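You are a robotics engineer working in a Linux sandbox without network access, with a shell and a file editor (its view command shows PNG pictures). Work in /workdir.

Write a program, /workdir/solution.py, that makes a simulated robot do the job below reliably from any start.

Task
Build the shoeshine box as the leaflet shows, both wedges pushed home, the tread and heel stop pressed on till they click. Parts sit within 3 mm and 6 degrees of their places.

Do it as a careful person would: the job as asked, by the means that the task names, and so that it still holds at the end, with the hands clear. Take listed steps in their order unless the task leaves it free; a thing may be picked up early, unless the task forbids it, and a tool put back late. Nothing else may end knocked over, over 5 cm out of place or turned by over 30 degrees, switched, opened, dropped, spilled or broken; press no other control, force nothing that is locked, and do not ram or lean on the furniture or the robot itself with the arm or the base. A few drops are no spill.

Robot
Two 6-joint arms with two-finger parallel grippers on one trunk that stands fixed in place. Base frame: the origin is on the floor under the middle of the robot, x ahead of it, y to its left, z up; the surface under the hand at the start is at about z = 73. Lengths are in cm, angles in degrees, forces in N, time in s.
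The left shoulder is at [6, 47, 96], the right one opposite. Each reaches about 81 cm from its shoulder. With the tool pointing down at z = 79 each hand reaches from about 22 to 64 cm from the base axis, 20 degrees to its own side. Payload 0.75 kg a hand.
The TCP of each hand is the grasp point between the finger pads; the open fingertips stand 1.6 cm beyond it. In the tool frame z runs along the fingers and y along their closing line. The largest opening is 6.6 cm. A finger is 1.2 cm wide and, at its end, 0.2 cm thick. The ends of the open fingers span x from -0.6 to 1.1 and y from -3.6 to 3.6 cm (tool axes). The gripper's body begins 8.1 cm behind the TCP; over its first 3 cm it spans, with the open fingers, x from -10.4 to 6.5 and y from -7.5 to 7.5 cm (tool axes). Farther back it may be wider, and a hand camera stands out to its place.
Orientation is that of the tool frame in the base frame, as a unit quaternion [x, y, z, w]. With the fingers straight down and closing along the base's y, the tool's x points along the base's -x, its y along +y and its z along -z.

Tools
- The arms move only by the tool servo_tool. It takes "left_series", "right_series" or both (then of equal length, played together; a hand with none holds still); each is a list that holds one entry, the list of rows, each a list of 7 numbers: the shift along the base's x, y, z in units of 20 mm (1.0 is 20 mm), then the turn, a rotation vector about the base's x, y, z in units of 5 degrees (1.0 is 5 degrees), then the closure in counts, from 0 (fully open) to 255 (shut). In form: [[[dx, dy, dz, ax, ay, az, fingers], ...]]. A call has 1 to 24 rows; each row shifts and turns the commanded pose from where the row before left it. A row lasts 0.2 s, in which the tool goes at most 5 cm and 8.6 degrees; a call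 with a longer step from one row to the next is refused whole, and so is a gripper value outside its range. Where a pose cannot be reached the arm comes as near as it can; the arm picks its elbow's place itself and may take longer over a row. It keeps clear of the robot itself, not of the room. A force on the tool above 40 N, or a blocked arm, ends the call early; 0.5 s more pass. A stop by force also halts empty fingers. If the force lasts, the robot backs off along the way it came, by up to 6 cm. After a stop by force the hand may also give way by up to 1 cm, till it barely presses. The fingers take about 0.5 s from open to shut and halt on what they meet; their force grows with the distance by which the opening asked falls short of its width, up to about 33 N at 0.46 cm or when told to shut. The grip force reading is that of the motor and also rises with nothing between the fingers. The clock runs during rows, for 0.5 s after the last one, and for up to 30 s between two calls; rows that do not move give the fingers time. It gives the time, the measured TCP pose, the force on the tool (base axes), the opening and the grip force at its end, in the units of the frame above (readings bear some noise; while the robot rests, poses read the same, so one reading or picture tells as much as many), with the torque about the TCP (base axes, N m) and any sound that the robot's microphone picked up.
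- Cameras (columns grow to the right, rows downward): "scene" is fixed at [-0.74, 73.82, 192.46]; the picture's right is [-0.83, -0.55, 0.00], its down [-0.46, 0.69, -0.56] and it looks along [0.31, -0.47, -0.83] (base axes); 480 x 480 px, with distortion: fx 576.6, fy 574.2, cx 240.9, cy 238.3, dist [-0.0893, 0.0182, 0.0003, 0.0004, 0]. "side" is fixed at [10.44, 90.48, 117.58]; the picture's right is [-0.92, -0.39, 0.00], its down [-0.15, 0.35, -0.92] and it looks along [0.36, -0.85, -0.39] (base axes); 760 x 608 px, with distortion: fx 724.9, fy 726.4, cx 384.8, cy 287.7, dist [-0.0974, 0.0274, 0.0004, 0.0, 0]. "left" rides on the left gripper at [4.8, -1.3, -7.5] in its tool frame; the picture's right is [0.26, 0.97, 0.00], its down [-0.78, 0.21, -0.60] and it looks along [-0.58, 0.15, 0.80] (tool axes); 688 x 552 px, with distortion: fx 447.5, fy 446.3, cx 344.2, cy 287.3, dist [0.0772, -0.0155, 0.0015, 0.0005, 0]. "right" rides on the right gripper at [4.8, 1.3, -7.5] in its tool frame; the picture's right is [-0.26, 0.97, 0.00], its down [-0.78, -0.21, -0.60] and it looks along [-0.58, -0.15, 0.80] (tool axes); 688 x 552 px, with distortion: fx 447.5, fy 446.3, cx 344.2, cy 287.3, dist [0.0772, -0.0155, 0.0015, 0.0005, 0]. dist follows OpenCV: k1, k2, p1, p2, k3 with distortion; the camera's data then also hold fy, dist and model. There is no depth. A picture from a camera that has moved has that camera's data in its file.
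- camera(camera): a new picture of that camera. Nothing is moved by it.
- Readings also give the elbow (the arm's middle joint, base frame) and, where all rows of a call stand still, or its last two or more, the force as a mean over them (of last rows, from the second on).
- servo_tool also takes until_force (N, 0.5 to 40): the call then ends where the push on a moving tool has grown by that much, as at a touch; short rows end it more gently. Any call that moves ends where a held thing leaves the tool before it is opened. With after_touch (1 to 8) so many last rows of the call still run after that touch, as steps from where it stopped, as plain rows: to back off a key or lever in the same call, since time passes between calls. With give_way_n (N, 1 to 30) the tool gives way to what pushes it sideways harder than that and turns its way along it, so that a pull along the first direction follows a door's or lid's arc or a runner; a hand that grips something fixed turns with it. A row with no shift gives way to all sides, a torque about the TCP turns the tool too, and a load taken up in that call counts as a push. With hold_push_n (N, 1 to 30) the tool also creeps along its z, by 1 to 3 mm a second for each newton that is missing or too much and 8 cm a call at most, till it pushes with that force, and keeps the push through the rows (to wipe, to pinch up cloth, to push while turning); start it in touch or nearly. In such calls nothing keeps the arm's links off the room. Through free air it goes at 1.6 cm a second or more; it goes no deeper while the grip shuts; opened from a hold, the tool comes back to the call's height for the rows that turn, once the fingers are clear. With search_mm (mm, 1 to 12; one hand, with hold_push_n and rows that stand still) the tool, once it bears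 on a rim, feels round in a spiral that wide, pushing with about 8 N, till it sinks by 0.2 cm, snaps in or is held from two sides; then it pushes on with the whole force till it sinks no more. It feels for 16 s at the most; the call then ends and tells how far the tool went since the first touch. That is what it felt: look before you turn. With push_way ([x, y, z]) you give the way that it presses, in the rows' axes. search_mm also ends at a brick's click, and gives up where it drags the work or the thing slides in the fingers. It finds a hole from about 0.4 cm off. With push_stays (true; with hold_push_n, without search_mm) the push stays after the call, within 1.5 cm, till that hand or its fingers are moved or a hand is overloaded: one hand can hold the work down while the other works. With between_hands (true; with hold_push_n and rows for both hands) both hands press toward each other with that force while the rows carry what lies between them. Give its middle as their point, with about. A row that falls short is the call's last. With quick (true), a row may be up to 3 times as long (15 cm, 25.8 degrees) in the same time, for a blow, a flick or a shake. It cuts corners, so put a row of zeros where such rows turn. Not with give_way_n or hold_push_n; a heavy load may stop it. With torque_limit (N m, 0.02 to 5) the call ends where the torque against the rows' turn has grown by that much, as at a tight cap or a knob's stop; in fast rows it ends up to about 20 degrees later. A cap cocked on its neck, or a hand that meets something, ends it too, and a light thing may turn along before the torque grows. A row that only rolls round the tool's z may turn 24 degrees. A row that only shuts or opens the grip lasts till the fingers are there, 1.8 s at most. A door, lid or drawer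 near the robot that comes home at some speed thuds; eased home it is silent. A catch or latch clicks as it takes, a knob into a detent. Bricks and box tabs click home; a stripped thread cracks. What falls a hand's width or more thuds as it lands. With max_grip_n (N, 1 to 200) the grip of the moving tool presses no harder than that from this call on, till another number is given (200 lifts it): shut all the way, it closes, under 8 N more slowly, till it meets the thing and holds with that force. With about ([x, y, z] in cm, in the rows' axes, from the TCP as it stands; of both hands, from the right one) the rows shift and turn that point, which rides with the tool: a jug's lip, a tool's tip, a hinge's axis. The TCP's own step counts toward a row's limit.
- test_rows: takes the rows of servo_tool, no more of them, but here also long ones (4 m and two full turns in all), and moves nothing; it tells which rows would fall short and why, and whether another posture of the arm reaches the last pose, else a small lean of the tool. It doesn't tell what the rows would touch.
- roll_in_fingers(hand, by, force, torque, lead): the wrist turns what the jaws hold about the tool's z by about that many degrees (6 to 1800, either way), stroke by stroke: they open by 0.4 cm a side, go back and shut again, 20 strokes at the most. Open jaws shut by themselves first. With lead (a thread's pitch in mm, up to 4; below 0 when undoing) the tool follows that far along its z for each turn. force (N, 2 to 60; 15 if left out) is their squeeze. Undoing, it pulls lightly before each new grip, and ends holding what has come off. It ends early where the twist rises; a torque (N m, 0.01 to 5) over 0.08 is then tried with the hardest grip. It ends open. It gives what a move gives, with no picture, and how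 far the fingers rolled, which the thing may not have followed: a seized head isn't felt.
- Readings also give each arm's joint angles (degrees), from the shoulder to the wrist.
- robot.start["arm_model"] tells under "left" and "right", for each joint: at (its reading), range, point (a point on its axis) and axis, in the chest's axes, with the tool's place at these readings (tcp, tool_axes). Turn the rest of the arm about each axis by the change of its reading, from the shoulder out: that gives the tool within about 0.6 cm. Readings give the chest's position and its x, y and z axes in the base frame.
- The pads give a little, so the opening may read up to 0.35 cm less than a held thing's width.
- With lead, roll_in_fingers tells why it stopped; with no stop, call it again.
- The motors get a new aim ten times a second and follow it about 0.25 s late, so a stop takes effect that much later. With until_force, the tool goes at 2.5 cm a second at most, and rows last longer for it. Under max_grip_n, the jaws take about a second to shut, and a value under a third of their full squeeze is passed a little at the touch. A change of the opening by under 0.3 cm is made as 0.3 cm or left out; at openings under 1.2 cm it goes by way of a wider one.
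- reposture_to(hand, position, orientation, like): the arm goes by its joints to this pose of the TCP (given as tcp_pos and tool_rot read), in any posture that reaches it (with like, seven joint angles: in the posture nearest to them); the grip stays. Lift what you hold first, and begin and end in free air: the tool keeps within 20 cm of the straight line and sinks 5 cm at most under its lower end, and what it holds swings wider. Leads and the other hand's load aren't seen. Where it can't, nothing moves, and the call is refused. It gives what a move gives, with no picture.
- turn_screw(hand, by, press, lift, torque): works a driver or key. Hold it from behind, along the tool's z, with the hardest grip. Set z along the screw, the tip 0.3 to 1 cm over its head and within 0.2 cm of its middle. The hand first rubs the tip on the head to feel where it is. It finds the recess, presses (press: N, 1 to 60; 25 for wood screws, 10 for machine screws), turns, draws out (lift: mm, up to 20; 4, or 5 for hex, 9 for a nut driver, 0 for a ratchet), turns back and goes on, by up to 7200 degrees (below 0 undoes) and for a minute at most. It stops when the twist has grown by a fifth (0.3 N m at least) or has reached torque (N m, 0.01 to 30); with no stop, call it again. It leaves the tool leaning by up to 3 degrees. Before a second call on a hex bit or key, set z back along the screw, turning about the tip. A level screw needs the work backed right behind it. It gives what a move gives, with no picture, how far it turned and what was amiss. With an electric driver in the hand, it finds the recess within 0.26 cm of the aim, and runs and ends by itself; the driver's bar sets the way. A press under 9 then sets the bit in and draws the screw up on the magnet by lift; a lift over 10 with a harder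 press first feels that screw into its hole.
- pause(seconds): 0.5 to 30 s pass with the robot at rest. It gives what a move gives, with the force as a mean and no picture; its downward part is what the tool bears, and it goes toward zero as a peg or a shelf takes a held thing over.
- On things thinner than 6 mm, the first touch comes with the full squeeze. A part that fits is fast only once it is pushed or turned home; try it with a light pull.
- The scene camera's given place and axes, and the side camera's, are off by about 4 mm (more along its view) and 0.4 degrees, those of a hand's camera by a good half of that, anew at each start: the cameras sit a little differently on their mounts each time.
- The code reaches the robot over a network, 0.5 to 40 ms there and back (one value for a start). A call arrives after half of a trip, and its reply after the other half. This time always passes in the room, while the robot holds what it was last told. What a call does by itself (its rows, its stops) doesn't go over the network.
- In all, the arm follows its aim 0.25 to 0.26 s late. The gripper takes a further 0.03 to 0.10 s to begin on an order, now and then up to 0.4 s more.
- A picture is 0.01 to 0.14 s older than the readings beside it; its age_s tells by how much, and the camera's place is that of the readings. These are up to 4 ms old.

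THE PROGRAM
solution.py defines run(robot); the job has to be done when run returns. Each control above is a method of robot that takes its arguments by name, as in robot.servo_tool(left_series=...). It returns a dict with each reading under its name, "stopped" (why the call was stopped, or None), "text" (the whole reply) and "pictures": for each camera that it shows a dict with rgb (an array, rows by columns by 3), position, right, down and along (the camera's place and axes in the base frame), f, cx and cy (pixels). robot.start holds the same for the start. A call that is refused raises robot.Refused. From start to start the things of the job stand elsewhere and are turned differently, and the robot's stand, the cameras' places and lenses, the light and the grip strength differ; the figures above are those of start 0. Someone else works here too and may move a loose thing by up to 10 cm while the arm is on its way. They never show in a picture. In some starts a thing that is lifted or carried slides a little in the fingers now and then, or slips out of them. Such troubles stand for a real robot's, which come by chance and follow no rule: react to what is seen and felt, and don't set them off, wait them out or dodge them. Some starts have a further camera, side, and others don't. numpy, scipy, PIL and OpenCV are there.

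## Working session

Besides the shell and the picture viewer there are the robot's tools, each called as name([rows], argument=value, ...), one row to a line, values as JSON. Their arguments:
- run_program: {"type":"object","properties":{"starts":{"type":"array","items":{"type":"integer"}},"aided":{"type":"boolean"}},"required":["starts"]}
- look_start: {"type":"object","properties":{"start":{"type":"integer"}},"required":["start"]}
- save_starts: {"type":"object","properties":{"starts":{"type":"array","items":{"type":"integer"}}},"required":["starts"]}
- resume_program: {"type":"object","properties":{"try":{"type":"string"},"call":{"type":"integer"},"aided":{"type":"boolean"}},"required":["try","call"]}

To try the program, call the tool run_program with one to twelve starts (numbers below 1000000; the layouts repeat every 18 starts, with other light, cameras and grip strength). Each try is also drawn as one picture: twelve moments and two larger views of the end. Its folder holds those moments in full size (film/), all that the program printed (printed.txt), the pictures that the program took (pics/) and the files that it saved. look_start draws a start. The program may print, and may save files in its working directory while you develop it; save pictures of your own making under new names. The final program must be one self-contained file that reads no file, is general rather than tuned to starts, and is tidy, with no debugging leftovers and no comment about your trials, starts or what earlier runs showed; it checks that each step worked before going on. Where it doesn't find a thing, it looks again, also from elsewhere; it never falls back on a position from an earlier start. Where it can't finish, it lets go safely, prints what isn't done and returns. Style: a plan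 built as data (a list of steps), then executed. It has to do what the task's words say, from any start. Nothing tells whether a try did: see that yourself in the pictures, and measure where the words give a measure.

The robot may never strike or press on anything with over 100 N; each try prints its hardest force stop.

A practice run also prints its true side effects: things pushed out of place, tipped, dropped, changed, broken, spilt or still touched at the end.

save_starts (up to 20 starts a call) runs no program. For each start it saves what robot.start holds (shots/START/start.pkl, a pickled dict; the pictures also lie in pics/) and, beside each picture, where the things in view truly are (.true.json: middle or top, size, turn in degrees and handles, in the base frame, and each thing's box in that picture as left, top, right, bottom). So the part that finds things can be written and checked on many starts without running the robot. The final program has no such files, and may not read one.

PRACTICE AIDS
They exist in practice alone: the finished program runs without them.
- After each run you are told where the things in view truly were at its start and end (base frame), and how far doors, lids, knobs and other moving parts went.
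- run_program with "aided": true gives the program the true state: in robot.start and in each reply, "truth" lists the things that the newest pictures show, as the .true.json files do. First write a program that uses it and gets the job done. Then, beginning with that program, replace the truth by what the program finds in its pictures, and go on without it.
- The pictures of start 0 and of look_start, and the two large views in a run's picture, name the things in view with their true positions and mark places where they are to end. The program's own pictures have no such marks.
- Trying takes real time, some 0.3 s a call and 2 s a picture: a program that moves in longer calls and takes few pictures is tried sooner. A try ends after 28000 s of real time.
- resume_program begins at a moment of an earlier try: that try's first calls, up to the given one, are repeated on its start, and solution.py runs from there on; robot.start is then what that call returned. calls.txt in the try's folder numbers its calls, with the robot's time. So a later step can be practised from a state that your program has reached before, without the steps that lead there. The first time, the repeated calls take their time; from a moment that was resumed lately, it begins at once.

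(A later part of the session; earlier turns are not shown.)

```bash
cd /workdir; cat src/40_planning.py src/50_workshop.py
```

```text
# ---------------------------------------------------------------- ways to hold the parts

PAD = np.array([0.22, 0.0, 0.8])
TIP_CORNERS = np.array([(-0.35, 0, TIP), (0.8, 0, TIP)])
LEANS = np.arange(-60, 61, 7.5)


@dataclass
class Grasp:
    pose: np.ndarray
    width: float
    opening: float
    cost: float


def pointing(way, closing, pad, lowest=None):
    """The tool pose with its pads' middle at a point, or raised from there till its fingertips end at a height."""
    way = unit(way - (way @ closing) * closing)
    pose = frame(np.c_[np.cross(closing, way), closing, way], pad)
    pose[:3, 3] -= pose[:3, :3] @ PAD
    if lowest is not None:
        pose[2, 3] += lowest - carry(pose, TIP_CORNERS)[:, 2].min()
    return pose


def grasps(closing, width, pads, lowest=None, leans=LEANS, gap=0.8, cost=0.0):
    """Grasps across one width at each pad point (x, y, z, cost), with every lean and both ways round."""
    return [Grasp(pointing(turn(closing, lean) @ -Z, sign * closing, pad[:3], lowest), width,
                  min(width + 2 * gap, WIDEST), cost + pad[3])
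            for pad in pads for lean in leans for sign in (1, -1)]


def spaced(offsets, height, cost_per_cm):
    return [(x, 0, height, abs(x) * cost_per_cm) for x in offsets]


def nipping(closing, width, middle, depth, cost=0.0):
    """Grasps from all round that end with the fingertips a little beyond a point."""
    choices = grasps(closing, width, [(*middle, 0)], leans=np.arange(-180, 180, 7.5), cost=cost)
    return [Grasp(g.pose @ at(z=PAD[2] - TIP + depth), g.width, g.opening, g.cost) for g in choices]


GRASPS = {
    END: grasps(X, 3.0, [(0, 0, 15.6, 0)]) + grasps(Y, 1.2, [(0, 0, 14.4, 0), (0, 0, 11.5, 0.5)]),
    SIDE: grasps(Y, 0.9, spaced((0, -1.5, 1.5, -6.5, 6.5), 5.4, 0.4))
    + grasps(Y, 0.9, spaced((0, -6.5, 6.5), 6.15, 0.4), gap=0.45, cost=2),
    DIVIDER: grasps(Y, 0.9, spaced((0, -2, 2, -3.5, 3.5), 5.4, 0.3)),
    BRIDGE: grasps(Y, 5.5, spaced((0, -1.5, 1.5, -3, 3), 0, 1), lowest=0.3),
    WEDGE: grasps(Y, 1.0, [(-2.3, 0, 0, 0), (-0.8, 0, 0, 0)], lowest=0.2)
    + grasps(X, 5.6, [(0, 0, 0, 0)], lowest=0.15, leans=LEANS[4:-4], cost=4)
    + nipping(X, 5.6, (0, 0, 0.4), 0.0, 12),
    PILLAR: nipping(Y, 3.0, (0, 0, 2.2), 0.9) + nipping(Y, 3.0, (0, 0, 2.9), 0.7, 1),
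    FOOTREST: grasps(Y, 4.0, [(-1.0, 0, 0, 0)], lowest=0.18),
    TREAD: grasps(Y, 4.4, [(0, 0, 0, 0)], lowest=0.1) + grasps(Y, 4.4, [(0, 0, 0, 0)], lowest=0.3, gap=0.4, cost=3)
    + grasps(X, 6.2, [(0, 0, 0, 0)], lowest=0.1, cost=5) + nipping(X, 6.2, (0, 0, 0.35), 0.5, 12),
    HEEL: nipping(X, 4.0, (0, 0, 0.8), 0.3) + nipping(X, 4.0, (0, 0, 0.85), 0.0, 2) + nipping(Y, 1.4, (0, 0, 0.7), 0.45, 1),
}
STRIP_GRASPS = [grasp for tilt in (0, -12, 12) for grasp in grasps(
    turn(Y, tilt) @ X, 1.84, [(x, y, 0, abs(y) / 4) for x in (-13.08, 13.08) for y in (0, -2, 2)],
    0.55, LEANS[2:-2:2], 0.35, abs(tilt) / 4)]


# ---------------------------------------------------------------- room to move

PARK = np.array([-5, -25, 110, 0, 90, 0.0])
EASY_LOW, EASY_HIGH = np.array([-100, -50, 58, -90, 35, -150]), np.array([100, 45, 130, 90, 105, 150])
HARD_LOW, HARD_HIGH = np.array([-120, -75, 30, -150, 14, -168]), np.array([120, 64, 152, 150, 119, 168])
FAR, SHUNNED = 4.0, 25
LOW_SPOTS = np.array([(-0.35, 0, TIP, 0.04), (0.8, 0, TIP, 0.04), (5.5, 0, -8.0, 1.85), (-9.6, 0, -11.2, 3.25)])
POKES = np.array([turn(Z, a) @ turn(Y, 180 - lean) @ turn(Z, roll)
                  for lean in (0, 15, 30, 45) for a in range(0, 360, 20 if lean else 360) for roll in range(0, 360, 20)])


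def strain(q):
    """How near joint angles come to the arm's limits: 0 when easy, endless when beyond them."""
    over = np.maximum((EASY_LOW - q) / (EASY_LOW - HARD_LOW), (q - EASY_HIGH) / (HARD_HIGH - EASY_HIGH)).clip(0)
    return np.where((over <= 1).all(-1), 4 * (over ** 2).sum(-1), np.inf)


def placed(poses, balls):
    centres = carry(poses, balls[..., :3])
    return np.concatenate([centres, np.broadcast_to(balls[..., 3:], centres.shape[:-1] + (1,))], -1)


def specks(points):
    return np.c_[points, np.zeros(len(points))]


def ball_gap(balls, others):
    gaps = np.linalg.norm(balls[..., None, :3] - others[:, :3], axis=-1) - balls[..., None, 3] - others[:, 3]
    return gaps.min((-1, -2))


class Scene:
    """The things that have been found, whatever else stands about, and the tool poses that have led to trouble."""

    def __init__(self):
        self.things, self.surroundings, self.shunned = [], None, []

    def of(self, *kinds):
        return [thing for thing in self.things if thing.kind in kinds]

    def but(self, *things):
        return [thing for thing in self.things if thing not in things]

    def gaps(self, balls, things):
        """For each set of balls, the least gap to the things, the surroundings, the robot's stand and the table."""
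        centres, radii = balls[..., :3].reshape(-1, 3), balls[..., 3].ravel()
        gap = np.minimum(centres[:, 2] - radii - TABLE, FAR)
        low, high = centres.min(0) - radii.max() - FAR, centres.max(0) + radii.max() + FAR
        for thing in [STAND, *things]:
            if (thing.middle + thing.kind.reach > low).all() and (thing.middle - thing.kind.reach < high).all():
                local = carry(inverse(thing.pose), centres)
                near = (np.abs(local - thing.kind.middle) - thing.kind.half).max(1) - radii < gap
                gap[near] = np.minimum(gap[near], thing.kind.distance(local[near]) - radii[near])
        if self.surroundings is not None:
            gap = np.minimum(gap, self.surroundings.distance(centres) - radii)
        return gap.reshape(balls.shape[:-1]).min(-1)

    def room(self, arm, path, opening, things, load=None):
        """The gap round an arm, and round a load given as balls in the tool frame, at each of a path's postures."""
        tools = arm.linkage.forward(path)
        hand = placed(tools, hand_balls(arm.side, opening))
        parts = [hand, link_balls(arm.linkage, path)] + ([] if load is None else [placed(tools, load)])
        base = np.array([np.r_[arm.linkage.shoulder - drop * Z, 7] for drop in (0, 7)])
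        return np.minimum(self.gaps(np.concatenate(parts, -2), things), ball_gap(hand[..., -len(HAND_BALLS):, :], base))


def bulk(arm, q):
    """Balls that take in a whole arm, with its fingers and what they hold, for keeping the arms apart."""
    extra = [(0, 0, -4.5, 5.5), (0, 0, -0.5, 4)]
    if arm.held:
        skin = carry(arm.grasp, arm.held.kind.skin)
        extra += [(*point, 2) for point in skin[np.unique(np.round(skin / 3), axis=0, return_index=True)[1]]]
    hand = np.vstack([HAND_BALLS * (1, SIDES[arm.side], 1, 1), extra])
    return np.concatenate([placed(arm.linkage.forward(q), hand), link_balls(arm.linkage, q)], -2)


def stepped(arm, stops, pace=1.0):
    """A path that runs through joint angles in short steps."""
    pieces = []
    for start, end in zip(stops, stops[1:]):
        far = apart(*arm.linkage.forward(np.array([start, end])))[0]
        pieces.append(np.linspace(start, end, int(max(np.abs(end - start).max() / 4.5, far / 2.2) / pace) + 2)[1:])
    return np.vstack(pieces)


def way_out(arm, q, gaps, random):
    """Postures that lead from a cramped one up into the open, each step where there is most room."""
    stops = [q]
    while len(stops) < 16 and gaps(stops[-1][None])[0] < 2.5:
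        tool = arm.linkage.forward(stops[-1])
        twists = random.normal((0, 0, 0.6, 0, 0, 0), (0.6, 0.6, 0.4, 1.5, 1.5, 1.5), (40, 6))
        near = arm.solve(motions(twists, tool[:3, 3]) @ tool)
        kept = np.isfinite(strain(near))
        if not kept.any():
            break
        stops.append(near[kept][np.argmax(gaps(near[kept]) + 0.4 * twists[kept, 2] - strain(near[kept]) / 8)])
    return stops


def route(scene, arm, goal, other):
    """A path of joint angles to the goal that keeps clear of all things and of the other arm, or None."""
    things, random = scene.but(arm.held, other.held), np.random.default_rng(0)
    load = specks(carry(arm.grasp, arm.held.kind.skin)) if arm.held else None
    opening, obstacle = max(arm.opening, WIDEST * (1 - arm.closure / 255)), bulk(other, other.q)

    def gaps(path):
        return np.minimum(scene.room(arm, path, opening, things, load), ball_gap(bulk(arm, path), obstacle) - 1.5)

    def over(ends):
        """The simplest way from one posture to another that gains room on leaving them."""
        tools, end_gaps = arm.linkage.forward(ends), gaps(ends)

        def free(path):
            if not np.isfinite(strain(path[1:-1])).all() and np.isfinite(strain(ends)).all():
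                return False
            far = np.linalg.norm(arm.linkage.forward(path)[:, None, :3, 3] - tools[:, :3, 3], axis=-1)
            needed = np.minimum((end_gaps - 0.3 + 0.15 * far).min(1), 1.8)
            return all((gaps(path[k::4]) >= needed[k::4]).all() for k in range(min(4, len(path))))

        def raised(k, lift, pull):
            inward = unit((arm.linkage.shoulder - tools[k, :3, 3]) * (1, 1, 0))
            return arm.solve(shifted(tools[k], lift * Z + pull * inward))

        ways = [[]] + [[raised(0, a, a / 3), raised(1, b, b / 3)] for a, b in
                       ((3, 3), (7, 1), (1, 7), (7, 7), (13, 2), (2, 13), (13, 7), (7, 13), (13, 13), (20, 7), (7, 20))]
        for _ in range(80):
            middle = ends.mean(0) + random.normal((0, -14, 0, 0, 0, 0), (14, 12, 14, 12, 12, 12))
            first, last = (raised(k, random.uniform(0, 12), random.uniform(0, 8)) for k in (0, 1))
            ways.append([first, middle, last])
        paths = (stepped(arm, [ends[0], *way, ends[1]]) for way in ways if np.isfinite(way).all())
        return next((path for path in paths if free(path)), None)

    path = over(np.array([arm.q, goal]))
    if path is not None:
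        return path
    first, last = (way_out(arm, q, gaps, random) for q in (arm.q, goal))
    if all(gaps(np.array(stops)).min() >= min(gaps(stops[0][None])[0] - 0.05, 0.4) for stops in (first, last)):
        path = over(np.array([first[-1], last[-1]]))
    if path is not None:
        return np.vstack([stepped(arm, first[:1] + first, 0.5), path, stepped(arm, last[-1:] + last[::-1], 0.5)])
    return None


def backed(tool, far=4.5):
    """Where the tool stands before it takes hold, and after it has let go."""
    return frame(place=far * unit(Z - tool[..., :3, 2])) @ tool


def hold_costs(scene, arm, choices, poses, shifts, things=None):
    """The cost of each grasp on a thing at each pose, if the hand must also pass the shifts and back away.

    Without things, only the arm's reach counts.
    """
    tools = poses[:, None] @ np.array([grasp.pose for grasp in choices])
    stops = np.stack([tools, backed(tools, 2), backed(tools), *(shifted(tools, shift) for shift in shifts)])
    q = arm.solve(stops)
    lean, roll = np.degrees(np.arccos(np.clip(-tools[..., 2, 2], -1, 1))), np.abs(tools[..., 2, 1])
    cost = strain(q).max(0) + (lean / 40) ** 2 + np.where(roll < 0.65, 6 * roll, np.inf)
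    cost[(lean > 75) | ((tools[..., 2, :3] @ LOW_SPOTS[:, :3].T - LOW_SPOTS[:, 3]).min(-1) + tools[..., 2, 3] < TABLE)] = np.inf
    for tool in scene.shunned:
        cost += SHUNNED * (np.abs((stops - tool) * (8, 8, 8, 1)).max((-1, -2)) < 1.5).any(0)
    if things is not None and np.isfinite(cost).any():
        open_to = np.broadcast_to([grasp.opening for grasp in choices], cost.shape)
        kept = np.isfinite(cost)
        gap = np.min([scene.room(arm, stop[kept], open_to[kept], things) for stop in q], 0)
        cost[kept] += np.where(gap > 0.04, 12 * np.maximum(0.35 - gap, 0), np.inf)
    return cost


def best_poke(scene, arm, part, point, way, far, obstacle=None):
    """The cost and the pose with which shut fingertips best touch a part at a point, to push it far along a way."""
    corners = carry(frame(POKES), [(x, y, 0) for x in (-0.57, 0.57) for y in (-0.2, 0.2)])
    ahead = corners @ way
    share = np.exp((ahead - ahead.max(1, keepdims=True)) / 0.08)
    touch = (corners * share[..., None]).sum(1) / share.sum(1)[:, None] * (1, 1, 0)
    touch += (ahead.max(1) - touch @ way)[:, None] * way
    poses = frame(POKES, point - POKES @ (PAD[0], 0, TIP) - touch)
    starts, ends = shifted(poses, -1.2 * way), shifted(poses, far * way)
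    q = arm.solve(np.stack([backed(starts), starts, ends, backed(ends)]))
    costs = (strain(q).max(0) + 6 * (1 - POKES[..., 2] @ unit(0.7 * way - Z)) + np.abs(q[1] - arm.q).max(1) / 150
             + 4 * np.abs(POKES[..., 2, 0] * way[2]))
    order = np.argsort(costs)[:np.isfinite(costs).sum()]
    for some in np.array_split(order, len(order) // 50 + 1) if len(order) else ():
        gap = np.minimum(scene.room(arm, q[:2, some], 0.0, scene.things), scene.room(arm, q[2:, some], 0.0, scene.but(part))).min(0)
        if obstacle is not None:
            gap = np.minimum(gap, ball_gap(bulk(arm, q[:, some]), obstacle).min(0) - 1)
        if gap.max() > 0.15:
            total = costs[some] + np.where(gap > 0.15, 12 * np.maximum(0.35 - gap, 0), np.inf)
            return total.min(), poses[some[total.argmin()]]
    return np.inf, None


def vantages(scene, arm, other, point, distances):
    """Postures, clear of all things, from which the arm's camera sees a point between and beyond its fingers."""
    grid = np.array(list(itertools.product(range(0, 360, 20), (12, 27, 43, 60, 78), distances, range(0, 360, 30))), float)
    sight = turn(Z, grid[:, 0]) @ turn(Y, 90 + grid[:, 1]) @ turn(Z, grid[:, 3])
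    eye = frame(sight, point - grid[:, 2:3] * sight[..., 2])
    q = arm.solve(eye @ inverse(frame(turn(Y, -24), (4.8, 1.3 * arm.linkage.sign, -7.5))))
    cost = strain(q) + np.abs(q - arm.q).max(1) / 150
    q, cost = q.reshape(-1, 12, 6), np.nan_to_num(cost, nan=np.inf, posinf=np.inf).reshape(-1, 12)
    order = np.argsort(cost, 1)[:, :2]
    q, cost = np.take_along_axis(q, order[..., None], 1), np.take_along_axis(cost, order, 1)
    kept = cost < 4
    if kept.any():
        kept[kept] = (scene.room(arm, q[kept], WIDEST, scene.things) > 2) & (
            ball_gap(bulk(arm, q[kept]), bulk(other, other.q)) > 3.5)
    kept[:, 1] &= ~kept[:, 0]
    return q[kept], cost[kept]


def telling(view, thing, things, pivot):
    """How much a view tells of a thing's pose about a pivot, as an information matrix."""
    points, ways, weight = outline(view, thing, things, 40)
    sight = points - view.eye
    pull = unit(np.cross(ways, sight)) * view.matrix[0, 0] / np.linalg.norm(sight, axis=1, keepdims=True)
    twists = np.c_[pull, np.cross(points - pivot, pull) / 6]
    weight = weight / (1 + (np.linalg.norm(points - pivot, axis=1) / 8) ** 2)
    return (twists.T * weight) @ twists / 4


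# ---------------------------------------------------------------- hands and eyes together

SURVEY = np.array([
    (-25, 5, 95, 10, 110, -30), (25, -15, 120, -45, 65, -105), (45, 0, 115, -60, 65, -110), (60, 5, 100, -45, 45, -110),
    (45, 10, 85, -25, 65, -130), (55, 30, 55, -30, 75, -125), (10, 5, 90, 10, 110, 0), (55, 35, 50, 20, 105, 50),
    (35, 30, 50, 30, 90, 100), (0, -30, 125, 35, 80, 75), (0, 0, 100, 40, 65, 70)], float)
LIFT, ABOVE_ALL = 4.5, 107.0
FLAT_KINDS = (FLOOR, BRIDGE, TRAY, FOOTREST)
SMALL_KINDS = (WEDGE, PILLAR, HEEL, TREAD)
PART_KINDS = (BRIDGE, FOOTREST, SIDE, DIVIDER, END, *SMALL_KINDS)
SQUASH = {TREAD: 1.5, PILLAR: 0.75}


class Workshop:
    """The robot with what it knows of the table, and its basic skills."""

    def __init__(self, robot):
        self.rig, self.scene = Rig(robot), Scene()
        self.arms = list(self.rig.arms.values())
        self.lens, self.white, self.site, self.reserved = {}, None, None, []

    @property
    def box(self):
        return [thing for thing in self.scene.things if thing.seat is not None]

    def built(self, *kinds):
        return [thing for thing in self.box if thing.kind in kinds]

    def loose(self, *kinds):
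        return [thing for thing in self.scene.of(*(kinds or PART_KINDS)) if thing.seat is None]

    def needed(self, kind):
        if not self.loose(kind):
            raise Trouble(f"the {kind.name} is not found")
        return self.loose(kind)

    def go(self, arm, goal, dwell=0, elbow_room=1.5):
        """Goes to joint angles if there is a free way, and says whether there was one."""
        other = self.rig.other(arm)
        free = np.isfinite(goal).all() and ball_gap(bulk(arm, goal), bulk(other, other.q)) > elbow_room
        path = route(self.scene, arm, goal, other) if free else None
        if path is not None:
            self.rig.follow(arm, path, dwell)
            if arm.adrift:
                self.rig.anchor(arm)
        return path is not None

    def move(self, arm, goal, elbow_room):
        """Goes to joint angles, after sending the other arm away if that is near or in the way, and free to go."""
        other = self.rig.other(arm)
        free = not (other.held and other.held.seat is not None)
        if not (self.go(arm, goal, 1, elbow_room if free else 1.0) or (free and self.go(other, PARK) and self.go(arm, goal, 1))):
            raise Trouble(f"the {arm.side} arm finds no way")

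    @contextmanager
    def shunning(self, tool):
        """Marks a tool pose as one to avoid, if trouble comes of it."""
        try:
            yield
        except Trouble:
            if not any(arm.held and arm.slipped for arm in self.arms):
                self.scene.shunned.append(tool)
            raise

    def travel(self, arm, tool, elbow_room=7.0):
        with self.shunning(tool):
            self.move(arm, arm.solve(tool), elbow_room)

    def park(self, arm):
        if np.abs(arm.q - PARK).max() > 8:
            self.move(arm, PARK, 1.0)

    def picture(self, arm):
        self.lens[arm.side] = self.rig.picture(arm)
        return self.lens[arm.side]

    def first_survey(self):
        """Looks over the table from high up, calibrates the arms on what is seen, and finds the kit."""
        rig, views = self.rig, []
        for arm in self.arms:
            rig.slide(arm, frame(arm.tool[:3, :3], (*arm.tool[:2, 3], ABOVE_ALL)), 2)
            rig.follow(arm, stepped(arm, [arm.q, PARK]))
            rig.anchor(arm)
        for arm in self.arms:
            for q in SURVEY:
                rig.follow(arm, stepped(arm, [arm.q, q]), dwell=2)
                views.append(self.picture(arm))
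            rig.follow(arm, stepped(arm, [arm.q, PARK]))
        self.understand(views)

    def understand(self, views):
        calibration, pairs = self.rig.calibration, matched_spots(views)
        calibration.update(calibrate_by_texture(views, pairs))
        for view in views:
            view.calibrate(calibration)
        self.white, known = whites(views), []
        for body in [stocked_rack(), *(lying_ways(kind)[0] for kind in FLAT_KINDS)]:
            for thing, level in zip(find(views, self.white, [body], known) or [], body):
                known.append(Thing(thing.kind, at(*thing.pose[:2, 3], level.pose[2, 3], heading(thing.pose))))
        if len(known) < 8:
            raise Trouble("the kit is not found")
        for width in (12, 6):
            groups = [Group([thing], lying(0.25, 1.0, 0.02, 0.05)) for thing in known if thing.kind.colour]
            fit(views, groups, known, width, width / 12, calibration, most=80)
            for view in views:
                view.calibrate(calibration)
        self.scene.things = known
        self.find_missing(views)
        self.scene.surroundings = Surroundings(views, pairs, self.scene.things, self.white)

    def find_missing(self, views):
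        for kind in dict.fromkeys(FLAT_KINDS + PART_KINDS):
            for _ in range(kind.count - len(self.scene.of(kind))):
                self.scene.things += find(views, self.white, lying_ways(kind), self.scene.things, kind in PART_KINDS) or []

    def find_again(self, views, thing, trusted=True):
        """Finds a loose thing in the views and says whether it did. A small one that is not trusted lies elsewhere."""
        kind = thing.kind
        hint, wrong = ([thing], []) if trusted or kind not in SMALL_KINDS else (None, [thing])
        found = find(views, self.white, lying_ways(kind), self.scene.but(thing), kind in PART_KINDS, hint, wrong)
        if found:
            thing.pose = min(found[0].pose @ kind.twins, key=lambda pose: apart(pose, thing.pose)[1])
        return bool(found)

    def find_box(self, views):
        """Finds the box as a whole. Parts that are no longer in it count as loose again."""
        box = self.box
        found = find(views, self.white, [box], self.scene.but(*box), hint=box)
        for thing, there in zip(box, found or ()):
            thing.pose = there.pose
        groups = [Group([thing], lying(0.08, 0.5, 0.06, 0.4)) for thing in box]
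        fit([copy.copy(view) for view in views], groups, self.scene.things, 6, 0.7, most=80)
        note("   stock", [(g.things[0].kind.name, round(float(g.support), 2), int(g.seen)) for g in groups])
        for thing, group in zip(box, groups):
            if thing.kind is not FLOOR and group.support < 0.35 and group.seen > 60:
                thing.seat, thing.home = None, False
        if len(self.box) == 1 and np.greater(apart(self.box[0].pose, self.site), (2, 6)).any():
            self.box[0].seat = None

    def take_stock(self, missing):
        """Looks over the whole table again with the hands that are free, and finds anew whatever has moved."""
        views, dropped = [], []
        for arm in self.arms:
            if arm.held and arm.slipped:
                part, arm.held = arm.held, None
                if part.seat is None:
                    part.pose = at(*part.middle[:2], 0, heading(part.pose)) @ part.kind.resting(np.eye(3))
                    dropped.append(part)
        for arm in self.arms:
            self.park(arm)
        for arm in self.arms:
            if not arm.held:
                self.rig.grip(arm, WIDEST)
                views += [self.picture(arm) for q in SURVEY if self.go(arm, q, 2)]
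                self.park(arm)
        if self.box:
            self.find_box(views)
        resting = self.scene.but(*self.box, *self.scene.of(RACK), *(arm.held for arm in self.arms))
        for thing in sorted(resting, key=lambda thing: (thing is missing or thing in dropped, -thing.kind.reach)):
            if thing in dropped or in_plain_view(views, thing, self.scene.things):
                self.find_again(views, thing, thing is not missing)
        self.find_missing(views)

    def look(self, arm, targets, point, count, views=(), distances=(18, 24, 30)):
        """Adds pictures from those places that tell most about the targets near a point."""
        other, views = self.rig.other(arm), list(views)
        self.rig.grip(arm, WIDEST)
        postures, costs = vantages(self.scene, arm, other, point, distances)
        some = np.random.default_rng(int(self.rig.reply["clock"])).permutation(len(costs))[:45]
        postures, costs = postures[some], costs[some]

        def told(view):
            return np.array([telling(view, thing, self.scene.things, point) for thing in targets])

        gains = np.array([told(self.lens[arm.side].imagined(
            {arm.side: (q, WIDEST), other.side: (other.q, other.opening)}, self.rig.calibration)) for q in postures])
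        known, wanted = np.eye(6) * 25 + sum(map(told, views)), len(views) + count
        for _ in range(min(len(costs), count + 4)):
            doubts = np.trace(np.linalg.inv(known + gains), axis1=-1, axis2=-2)
            best = np.argmin(np.log(doubts).mean(1) + 0.12 * costs)
            costs[best] = np.inf
            if self.go(arm, postures[best], 2):
                views.append(self.picture(arm))
                known = known + gains[best]
            if len(views) == wanted:
                break
        return views

    def inspect(self, thing, slack=1.5):
        """Looks closely at a loose thing, which may be off by the slack, and learns exactly how it lies.

        If it is not there, the hand looks from farther off, and then closely again where it is.
        """
        for _ in range(3):
            arm = min((a for a in self.arms if not a.held), key=lambda a: np.linalg.norm(a.linkage.shoulder - thing.middle))
            self.park(self.rig.other(arm))
            before, wide = thing.middle, slack > 2
            distances = np.array([18, 24, 30]) + wide * (6 + 0.6 * thing.kind.reach)
            views = self.look(arm, [thing], before, 4 if slack > 9 else 3, distances=distances)
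            if len(views) > 1 and self.find_again(views, thing):
                if np.linalg.norm(thing.middle - before) < min(slack, 4):
                    return
                slack = 1.5
            elif slack > 9:
                break
            else:
                slack = 10
        raise Trouble(f"the {thing.kind.name} is not where it was", thing)

    def measure(self, views, groups, width=12):
        """Fits the groups to the views. What is held is taken to ride with its hand from view to view."""
        for view in views:
            view.calibrate(self.rig.calibration)
            view.drift = {arm.held: view.arms[arm.side].tool @ inverse(arm.tool) for arm in self.arms if arm.held}
        before = [group.things[0].pose for group in groups]
        fit(views, groups, self.scene.things, width)
        for arm in self.arms:
            if arm.held:
                arm.grasp = inverse(arm.tool) @ arm.held.pose
        note("  fit", len(views), *["| %s %d %d %.2f %s" % (g.things[0].kind.name, len(g.things), g.seen, g.support, twist_to(p, g.things[0].pose)) for g, p in zip(groups, before)])

    def in_hand(self, arm, shift=0.2, swing=2.5):
        """How a held part may sit otherwise than thought: least along the jaws, and swung most about them."""
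        short = np.clip(5 / arm.held.kind.reach, 0.7, 1.6)
        return Group([arm.held], spread(arm.tool, (shift, 0.05, shift), short * swing * np.array([0.5, 1, 0.5])),
                     carry(arm.tool, PAD))

    def has_slid(self, arm, views, support):
        """If the views bear out badly how a part is held, searches whether it has slid or swung in the fingers."""
        part, before = arm.held, arm.held.pose
        best, far = (max(support + 0.15, 0.6), before), min(0.4 * part.kind.reach, 2)
        wide = Group([part], spread(arm.tool, (far, 0.04, far), (1, 20, 1)), carry(arm.tool, PAD))
        for motion in scan(views, wide, self.scene.things) if support < 0.65 else ():
            part.pose = motion @ before
            group = self.in_hand(arm, 0.1, 1.2)
            fit([copy.copy(view) for view in views], [group], self.scene.things)
            best = max(best, (group.support, part.pose), key=lambda pair: pair[0])
        part.pose, arm.grasp = best[1], inverse(arm.tool) @ best[1]
        note("  SLID", support, best[0], twist_to(before, part.pose)) if part.pose is not before else None
        return part.pose is not before

    def reach_for(self, arm, thing, grasp):
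        """Closes the fingers on a thing, after a last look from just above it."""
        rig, before = self.rig, thing.pose
        self.travel(arm, backed(thing.pose @ grasp.pose))
        group = Group([thing], lying(0.08, 3 / thing.kind.reach, 0.06, 2 / thing.kind.reach))
        self.measure([self.picture(arm)], [group])
        if group.support < 0.3 and group.seen > 15:
            thing.pose = before
            raise Trouble(f"the {thing.kind.name} is not where it was")
        rig.grip(arm, grasp.opening)
        goal = thing.pose @ grasp.pose
        with self.shunning(goal):
            rig.settle(arm, backed(goal, 2.8), within=(0.12, 0.12, 0.3))
            rig.settle(arm, backed(goal, 0.5), within=(0.12, 0.12, 0.2), step=0.7, tries=3)
            rig.settle(arm, goal, within=(0.15, 0.15, 0.1), step=0.4, tries=2)
            note("  at grasp", twist_to(goal, arm.tool))
            rig.grip(arm, 0)
            note("  closed", arm.opening, grasp.width, twist_to(goal, arm.tool))
            arm.grip, arm.squeezed = grasp, arm.opening
            if not -SQUASH.get(thing.kind, 0.45) < arm.opening - grasp.width < 0.25:
                self.let_go(arm)
                raise Trouble(f"the fingers missed the {thing.kind.name}")
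        miss = inverse(arm.tool) @ goal
        squared = frame(spin(spin_of(miss[:3, :3]) * Y), miss[:3, 3] * (1, 0, 1))
        arm.held, arm.grasp = thing, squared @ inverse(grasp.pose)

    def take(self, arm, thing, grasp):
        self.reach_for(arm, thing, grasp)
        self.rig.slide(arm, shifted(arm.tool, 1.0 * Z), 0.35)
        self.rig.slide(arm, shifted(arm.tool, (LIFT - 1) * Z), 0.8)
        self.check_grip(arm)

    def check_grip(self, arm):
        if arm.slipped:
            raise Trouble(f"the {arm.held.kind.name} slipped out of the {arm.side} hand")

    def let_go(self, arm):
        arm.held = None
        self.rig.grip(arm, arm.grip.opening)
        self.rig.slide(arm, backed(arm.tool), 0.8)

    def set_down(self, arm, pose):
        part = arm.held
        self.travel(arm, shifted(pose, 3 * Z) @ inverse(arm.grasp))
        self.check_grip(arm)
        views, held = [self.picture(arm)], self.in_hand(arm, 0.1, 2)
        self.measure(views, [held])
        self.has_slid(arm, views, held.support)
        goal = pose @ inverse(arm.grasp)
        with self.shunning(goal):
            self.rig.settle(arm, shifted(goal, 0.6 * Z), within=(0.2, 0.2, 0.15))
            self.rig.slide(arm, shifted(goal, -0.05 * Z), 0.25)
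        part.pose = pose
        self.let_go(arm)
```

```bash
cd /workdir; cat src/55_making_room.py src/65_pressing.py src/70_plan.py
```

```text
# ---------------------------------------------------------------- moving loose parts about

EASY_ENOUGH = 16
PUT_DOWN = {HEEL: [(90, 0), (112, 2), (180, 0)], PILLAR: [(0, 0), (90, 5)], TREAD: [(0, 3)]}


def transfer_costs(shop, arm, kind, pose, shifts, things, choices=None):
    """For each grasp, the cost of holding a part in a pose, and the twin of that pose in which it is least."""
    poses = pose @ kind.twins
    costs = hold_costs(shop.scene, arm, choices or GRASPS[kind], poses, shifts, things)
    return costs.min(0), poses[costs.argmin(0)]


@dataclass
class Transfer:
    """A way to move a part: the poses in which the grasp takes it and gives it."""
    cost: float = np.inf
    arm: Arm = None
    grasp: Grasp = None
    start: np.ndarray = None
    end: np.ndarray = None


def best_transfer(shop, part, pose, shifts, around=None):
    """The cheapest way to bring a part to a pose, with these things around."""
    kind, best = part.kind, Transfer()
    around = shop.scene.but(part) if around is None else around
    legs = ((part.pose, [LIFT * Z], around + [part]), (pose, shifts, around + [Thing(kind, pose)]))
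    for arm in shop.arms:
        rough = sum(transfer_costs(shop, arm, kind, p, s, None)[0] for p, s, _ in legs) + [g.cost for g in GRASPS[kind]]
        choices = [GRASPS[kind][k] for k in np.argsort(rough)[:2400 // len(kind.twins)] if rough[k] < best.cost]
        if choices:
            (taking, starts), (giving, ends) = (transfer_costs(shop, arm, kind, *leg, choices) for leg in legs)
            costs = taking + giving + [grasp.cost for grasp in choices]
            g = costs.argmin()
            if costs[g] < best.cost:
                best = Transfer(costs[g], arm, choices[g], starts[g], ends[g])
    return best


def pick_up(shop, part, transfer, pose):
    """Takes a part, and names its pose so that the transfer ends with it in this pose."""
    part.pose = transfer.start
    note(" grasp", transfer.arm.side, part.kind.name, transfer.cost, transfer.grasp.width, (transfer.start @ transfer.grasp.pose)[:3, 2], (transfer.end @ transfer.grasp.pose)[:3, 2], transfer.arm.solve(transfer.end @ transfer.grasp.pose))
    shop.take(transfer.arm, part, transfer.grasp)
    twin = inverse(transfer.end) @ pose
    part.pose, transfer.arm.grasp = part.pose @ twin, transfer.arm.grasp @ twin


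def gap_between(things, others):
    skin = np.vstack([thing.skin for thing in things])
    return min((other.distance(skin).min() for other in others), default=np.inf)


def free_places(shop, part):
    """Poses in which a part can be put down safely and out of the way, and a cost for each."""
    kind, random, count = part.kind, np.random.default_rng(0), 12000
    others = shop.scene.but(part) + [ghost for ghost in shop.reserved if ghost.kind is not kind]
    rolls, dislike = random.choice(PUT_DOWN.get(kind, [(0, 0)]), count).T
    rests = {roll: kind.resting(turn(X, roll)) for roll in set(rolls)}
    yaws = np.where(np.arange(count) % 2, random.uniform(0, 360, count), 90 * random.integers(0, 4, count))
    poses = at(*random.uniform((23, -50), (62, 45), (count, 2)).T, 0, yaws) @ np.array([rests[roll] for roll in rolls])
    points = carry(poses, np.vstack([kind.skin[::len(kind.skin) // 20 + 1], kind.hull[::len(kind.hull) // 24 + 1]]))
    gap, surroundings = table_plan(others)(points).min(1), shop.scene.surroundings
    kept = np.flatnonzero((gap > 1.3) & (table_plan([], surroundings.top)(points).min(1) > 0.3))[:500]
    kept = kept[surroundings.distance(points[kept]).min(1) > 1]
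    stands = [Thing(kind, tray.pose @ at(-4.5, -4, 2.4, yaw)) for tray in shop.scene.of(TRAY) if kind is TREAD
              for yaw in (0, 20, 70, 90, 110, 160)]
    own = [thing.pose for thing in stands + shop.reserved if thing.kind is kind
           and gap_between([thing], [other for other in others if other.kind is not TRAY]) > 0.7]
    return (np.vstack([poses[kept], np.reshape(own, (-1, 4, 4))]),
            np.r_[dislike[kept] + 1.2 * np.maximum(4 - gap[kept], 0), np.zeros(len(own))])


def rough_costs(shop, kind, places, leg):
    """For each place, about what it costs to move a part between there and the pose of a leg."""
    totals = [np.full(len(places), np.inf)]
    for arm in shop.arms:
        costs = transfer_costs(shop, arm, kind, *leg)[0] + [grasp.cost for grasp in GRASPS[kind]]
        kept = [g for g in np.argsort(costs)[:70] if np.isfinite(costs[g])]
        for twin in kind.twins[::len(kind.twins) // 8 + 1] if kept and len(places) else ():
            held = hold_costs(shop.scene, arm, [GRASPS[kind][g] for g in kept], places @ twin, [])
            totals.append((held + costs[kept]).min(1))
    return np.min(totals, 0)


def best_stop(shop, part, pose, shifts, then):
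    """The best place to put a part down, such that it can be brought from there to a pose with things then around.

    Returns the whole cost, the transfer to that place, and the place.
    """
    kind, (places, cramped) = part.kind, free_places(shop, part)
    rough = (cramped + rough_costs(shop, kind, places, (part.pose, [LIFT * Z], shop.scene.things))
             + np.minimum(rough_costs(shop, kind, places, (pose, shifts, then)), 40))
    best = (np.inf, None, None)
    for _ in range(min(len(places), 24)):
        k = rough.argmin()
        if not rough[k] < best[0] - 1:
            break
        first = best_transfer(shop, part, places[k], [3 * Z])
        if first.arm:
            second = best_transfer(shop, Thing(kind, places[k]), pose, shifts, then)
            best = min(best, (cramped[k] + first.cost + min(second.cost, 40), first, places[k]), key=lambda b: b[0])
        rough += 3 * (np.abs(places - places[k])[:, :3].max((1, 2)) < 1.2)
        rough[k] = np.inf
    return best


def put_away(shop, arm):
    """Sets down what an arm holds, on the best free place that it reaches with the grasp that it has."""
    part, scene = arm.held, shop.scene
    places, cramped = free_places(shop, part)
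    poses, cramped = (places[:, None] @ part.kind.twins).reshape(-1, 4, 4), np.repeat(cramped, len(part.kind.twins))
    held = [arm.hold]
    costs = hold_costs(scene, arm, held, poses, [])[:, 0] + cramped + np.linalg.norm(poses[:, :3, 3] - part.middle, axis=1) / 10
    some = np.argsort(costs)[:100]
    costs = costs[some] + hold_costs(scene, arm, held, poses[some], [], scene.but(part))[:, 0]
    if np.isinf(costs.min(initial=np.inf)):
        raise Trouble(f"there is no place to put the {part.kind.name} down")
    shop.set_down(arm, poses[some[costs.argmin()]])


def empty_hands(shop, but=None):
    for arm in shop.arms:
        if arm.held and arm is not but:
            put_away(shop, arm)


def best_rake(shop, part):
    """The best straight push that brings a part into the open: arm, pose, shift, and the small parts in its way."""
    small = [other for other in shop.loose(*SMALL_KINDS) if other is not part and other not in lying_on(shop, part)]
    solid, firm = shop.scene.but(part, *small, *lying_on(shop, part)), table_plan([], shop.scene.surroundings.top)
    across = part.pose[:3, 1] if abs(part.pose[2, 1]) < 0.7 else part.pose[:3, 2]
    ways = [unit(across * (s, s, 0)) for s in (1, -1)] if part.kind.reach > 5 else turn(Z, np.arange(0, 360, 30)) @ X
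    options, best = [], (np.inf,)
    for way, far in itertools.product(ways, (1.5, 2.2, 3, 4.5, 6, 9, 13)):
        moved = [Thing(part.kind, shifted(part.pose, way * far * k / 3)) for k in (1, 2, 3)]
        if gap_between(moved, solid) > min(0.5, gap_between([part], solid) - 0.1) and firm(moved[-1].middle) > min(2, firm(part.middle) - 0.4):
            hit = [other for other in small if gap_between(moved, [other]) < min(0.5, gap_between([part], [other]) - 0.1)]
            short = Thing(part.kind, shifted(part.pose, way * (far - 0.6)))
            after = max(taking_cost(shop, there, solid + [other for other in small if other not in hit]) for there in (short, moved[-1]))
            options.append((after + far / 3 + 4 * len(hit), way, far, hit))
    for cost, way, far, hit in sorted(options, key=lambda option: option[0]):
        line = np.r_[part.middle[:2], part.skin[:, 2].min() + 0.6] - np.arange(part.kind.reach, 0, -0.05)[:, None] * way
        for arm in shop.arms if cost < best[0] else ():
            poke, pose = best_poke(shop.scene, arm, part, line[np.argmax(part.distance(line) < 0.1)], way, far)
            best = min(best, (cost + poke, arm, pose, way * far, hit), key=lambda option: option[0])
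    return best[1:]


def rake(shop, part, arm, pose, shift):
    note(" rake", part.kind.name, arm.side, shift)
    start, riders = shifted(pose, -1.2 * unit(shift)), lying_on(shop, part)
    shop.rig.grip(arm, 0)
    shop.travel(arm, backed(start))
    shop.rig.settle(arm, start, within=(0.2, 0.2, 0.12), step=0.7)
    shop.rig.slide(arm, shifted(pose, shift), 0.3)
    shop.rig.slide(arm, shifted(pose, shift - 0.8 * unit(shift)), 0.4)
    shop.rig.slide(arm, backed(arm.tool), 0.8)
    for thing in [part, *riders]:
        thing.pose = shifted(thing.pose, shift)
    shop.inspect(part, 5)


def lying_on(shop, thing):
    return [other for other in shop.loose() if other is not thing and other.middle[2] > thing.middle[2] + 0.2
            and gap_between([other], [thing]) < 0.3]


def taking_cost(shop, part, around):
    return min(transfer_costs(shop, arm, part.kind, part.pose, [LIFT * Z], around + [part])[0].min() for arm in shop.arms)


def hindrance(shop, part, waiting):
    """A loose neighbour that keeps the hands from a part, if there is one."""
    near = [other for other in shop.loose(*SMALL_KINDS, FOOTREST, BRIDGE)
            if other not in (part, *waiting) and gap_between([other], [part]) < 8]
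    near.sort(key=lambda other: gap_between([other], [part]) + other.kind.reach / 5)
    now = min(taking_cost(shop, part, shop.scene.but(part)), 30)
    for gone in [[other] for other in near] + [near]:
        if gone and taking_cost(shop, part, shop.scene.but(part, *gone)) < now - 1:
            return gone[0]
    return None


def loosen(shop, part, waiting=()):
    """Makes one move that helps the hands to get at a part: takes a neighbour away, or rakes the part out."""
    neighbour = hindrance(shop, part, waiting)
    push = None if neighbour and neighbour.kind.reach <= part.kind.reach else best_rake(shop, part)
    if push and not push[-1]:
        rake(shop, part, *push[:-1])
    elif push or neighbour:
        move_aside(shop, push[-1][0] if push else neighbour, (*waiting, part))
    else:
        raise Trouble(f"no hand gets at the {part.kind.name}")


def bring_within_reach(shop, part, pose, shifts, then=None, waiting=()):
    """Uncovers a part and moves it about till one grasp can bring it to a pose. Returns that transfer.

    Given the things that will stand around then, the part is only put in a good place for that.
    """
    if part in waiting:
        raise Trouble(f"the {part.kind.name} is hemmed in")
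    for other in lying_on(shop, part):
        move_aside(shop, other, (*waiting, part))
    shop.inspect(part)
    for _ in range(7):
        direct = Transfer() if then else best_transfer(shop, part, pose, shifts)
        if direct.cost < EASY_ENOUGH:
            return direct
        cost, transfer, place = best_stop(shop, part, pose, shifts, then or shop.scene.but(part))
        note(" direct", direct.cost, "stop", cost, place is not None and place[:3, 3])
        if direct.cost < cost + 4:
            return direct
        if not transfer:
            loosen(shop, part, waiting)
            continue
        pick_up(shop, part, transfer, place)
        shop.set_down(transfer.arm, place)
        shop.inspect(part, 3)
        if then:
            return None
    raise Trouble(f"no grasp takes the {part.kind.name} where it has to go")


# ---------------------------------------------------------------- pressing parts home

TOPS = {TREAD: (0, 0, 0.8), HEEL: (0, 0, 1.4)}


@dataclass
class Push:
    """A hand that pushes a part along a way, from the pose in which it begins to."""
    arm: Arm
    part: Thing
    start: np.ndarray
    way: np.ndarray

    @property
    def gone(self):
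        return (carry(self.arm.tool, TIP * Z) - carry(self.start, TIP * Z)) @ self.way


def lean_on(rig, pushes, forces, enough):
    """Pushes with both hands at once, with one force after the other, till that is enough; then eases off."""
    try:
        for force in forces:
            aims = {push.arm: [push.arm.aim_to_push(shifted(push.start, push.gone * push.way), force * push.way)] * 3
                    for push in pushes}
            short = rig.play(aims)
            note("  lean", force, [round(p.gone, 2) for p in pushes], [(carry(p.arm.tool, TIP * Z) - carry(p.start, TIP * Z)) for p in pushes], [rig.reply[p.arm.side + "_wrist_force"] for p in pushes], short)
            if short or enough():
                break
    finally:
        rig.play({push.arm: [push.arm.aim_for(push.arm.q)] * 3 for push in pushes})


def left_to_right(parts):
    return sorted(parts, key=lambda part: -part.middle[1])


def drive_wedges(shop):
    """Takes a wedge in each hand and pushes them toward each other, so that the box stays where it is."""
    rig, wedges, pushes, travels = shop.rig, left_to_right(shop.built(WEDGE)), [], []
    choices = [grasp for grasp in GRASPS[WEDGE] if grasp.width == 1.0]
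    for arm in shop.arms:
        shop.park(arm)
    try:
        for arm, wedge in zip(shop.arms, wedges):
            other, home = rig.other(arm), target(shop, WEDGE, wedge.seat)
            way = home[:3, 0]
            shift = ((home - wedge.pose)[:3, 3] @ way + 0.2) * way
            costs = hold_costs(shop.scene, arm, choices, wedge.pose[None], [shift], shop.scene.things)[0]
            postures = arm.solve(wedge.pose @ np.array([grasp.pose for grasp in choices]))
            costs[~(ball_gap(bulk(arm, postures), bulk(other, other.q)) > 3)] = np.inf
            if np.isinf(costs.min()):
                raise Trouble("no hand gets at the wedge")
            shop.reach_for(arm, wedge, choices[costs.argmin()])
            pushes.append(Push(arm, wedge, arm.tool, way))
            travels.append((home - wedge.pose)[:3, 3] @ way)
        note(" travels", travels)
        for push, travel in zip(pushes, travels):
            if travel > 0.5:
                rig.slide(push.arm, shifted(push.start, (travel - 0.4) * push.way), 0.3)
        lean_on(rig, pushes, (3, 6, 9, 12, 15, 18, 18, 18), lambda: sum(push.gone for push in pushes) > sum(travels) + 0.4)
    finally:
        for push in pushes:
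            shop.let_go(push.arm)
    for wedge in wedges:
        wedge.home = abs(misfit(shop, wedge)[0, 0]) < 0.25
    if not all(wedge.home for wedge in wedges):
        raise Trouble("the wedges are not home")


def click_on(shop):
    """Presses on the tread and the heel stop at once with shut fingertips, so that the footrest stays level."""
    rig, parts, pushes, obstacle = shop.rig, left_to_right(shop.built(TREAD, HEEL)), [], None
    for arm, part in zip(shop.arms, parts):
        shop.park(arm)
        start = best_poke(shop.scene, arm, part, carry(part.pose, TOPS[part.kind]), -Z, 0.3, obstacle)[1]
        if start is None:
            raise Trouble(f"no fingertip gets at the {part.kind.name}")
        pushes.append(Push(arm, part, start, -Z))
        obstacle = bulk(arm, arm.solve(np.array([start, backed(start, 5.5)]))).reshape(-1, 4)
        note(" poke", arm.side, start[:3, 2], start[:3, 1], arm.solve(start))
    for push in pushes:
        rig.grip(push.arm, 0)
        shop.travel(push.arm, backed(push.start, 5.5), 0.5)
    for push in pushes:
        rig.settle(push.arm, shifted(push.start, 0.6 * Z), within=(0.12, 0.12, 0.15), step=0.8)
    try:
        rig.play({push.arm: push.arm.aims_along(rig.line(push.arm, push.start, 0.2), 1) for push in pushes})
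        lean_on(rig, pushes, (5, 10, 15, 20, 24, 28, 28, 31, 31, 34, 34, 37, 37, 40), lambda: rig.snaps >= len(parts))
    finally:
        rig.play({push.arm: push.arm.aims_along(rig.line(push.arm, shifted(push.start, Z), 0.4), 1) for push in pushes})
        for push in pushes:
            rig.slide(push.arm, backed(push.arm.tool), 0.8)
    for part in parts:
        part.home = misfit(shop, part)[:, 2].mean() < (0.2 if rig.snaps >= len(parts) else 0.03)
    if not all(part.home for part in parts):
        raise Trouble("the tread or the heel stop is not home")


# ---------------------------------------------------------------- the plan

@dataclass
class Step:
    name: str
    do: callable
    done: callable


def mounting(kind):
    return [Step(f"put in the {kind.name}" + f" no. {k + 1}" * (kind.count > 1),
                 lambda shop, seat=seat: mount(shop, kind, seat),
                 lambda shop, seat=seat: seated(shop, seat)) for k, seat in enumerate(SEATS[kind])]


def pressing(name, do, *kinds):
    return Step(name, do, lambda shop: sum(part.home for part in shop.built(*kinds)) == sum(kind.count for kind in kinds))


PLAN = [
    Step("find the kit", Workshop.first_survey, lambda shop: shop.scene.surroundings),
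    Step("lay the floor ready", lay_floor, lambda shop: shop.box),
    *mounting(END),
    *mounting(SIDE),
    *mounting(DIVIDER),
    *mounting(BRIDGE),
    *mounting(WEDGE),
    pressing("push the wedges home", drive_wedges, WEDGE),
    *mounting(PILLAR),
    *mounting(FOOTREST),
    *mounting(TREAD),
    *mounting(HEEL),
    pressing("press on the tread and the heel stop", click_on, TREAD, HEEL),
]
PATIENCE = 4


def execute(shop):
    """Does the first step that is not done, again and again. After trouble it takes stock and tries anew."""
    failures, last = dict.fromkeys([step.name for step in PLAN], 0), None
    while step := next((step for step in PLAN if not step.done(shop)), None):
        checkpoint(shop, step.name)
        try:
            if last and shop.scene.surroundings:
                shop.take_stock(last.missing)
                adopt(shop)
            else:
                step.do(shop)
            last = None
        except Trouble as trouble:
            print(f"{step.name}: {trouble}")
            note(traceback.format_exc(-4))
            failures[step.name], last = failures[step.name] + 1, trouble
            if failures[step.name] > PATIENCE:
                return


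def withdraw(shop):
    """Puts down whatever is still held, and takes the hands away."""
    for arm in shop.arms * 2:
        with suppress(Trouble):
            if arm.held and not arm.slipped:
                put_away(shop, arm)
        with suppress(Trouble):
            shop.park(arm)


def run(robot):
    shop = Workshop(robot)
    try:
        execute(shop)
    finally:
        withdraw(shop)
    for step in PLAN:
        if not step.done(shop):
            print("not done:", step.name)
```

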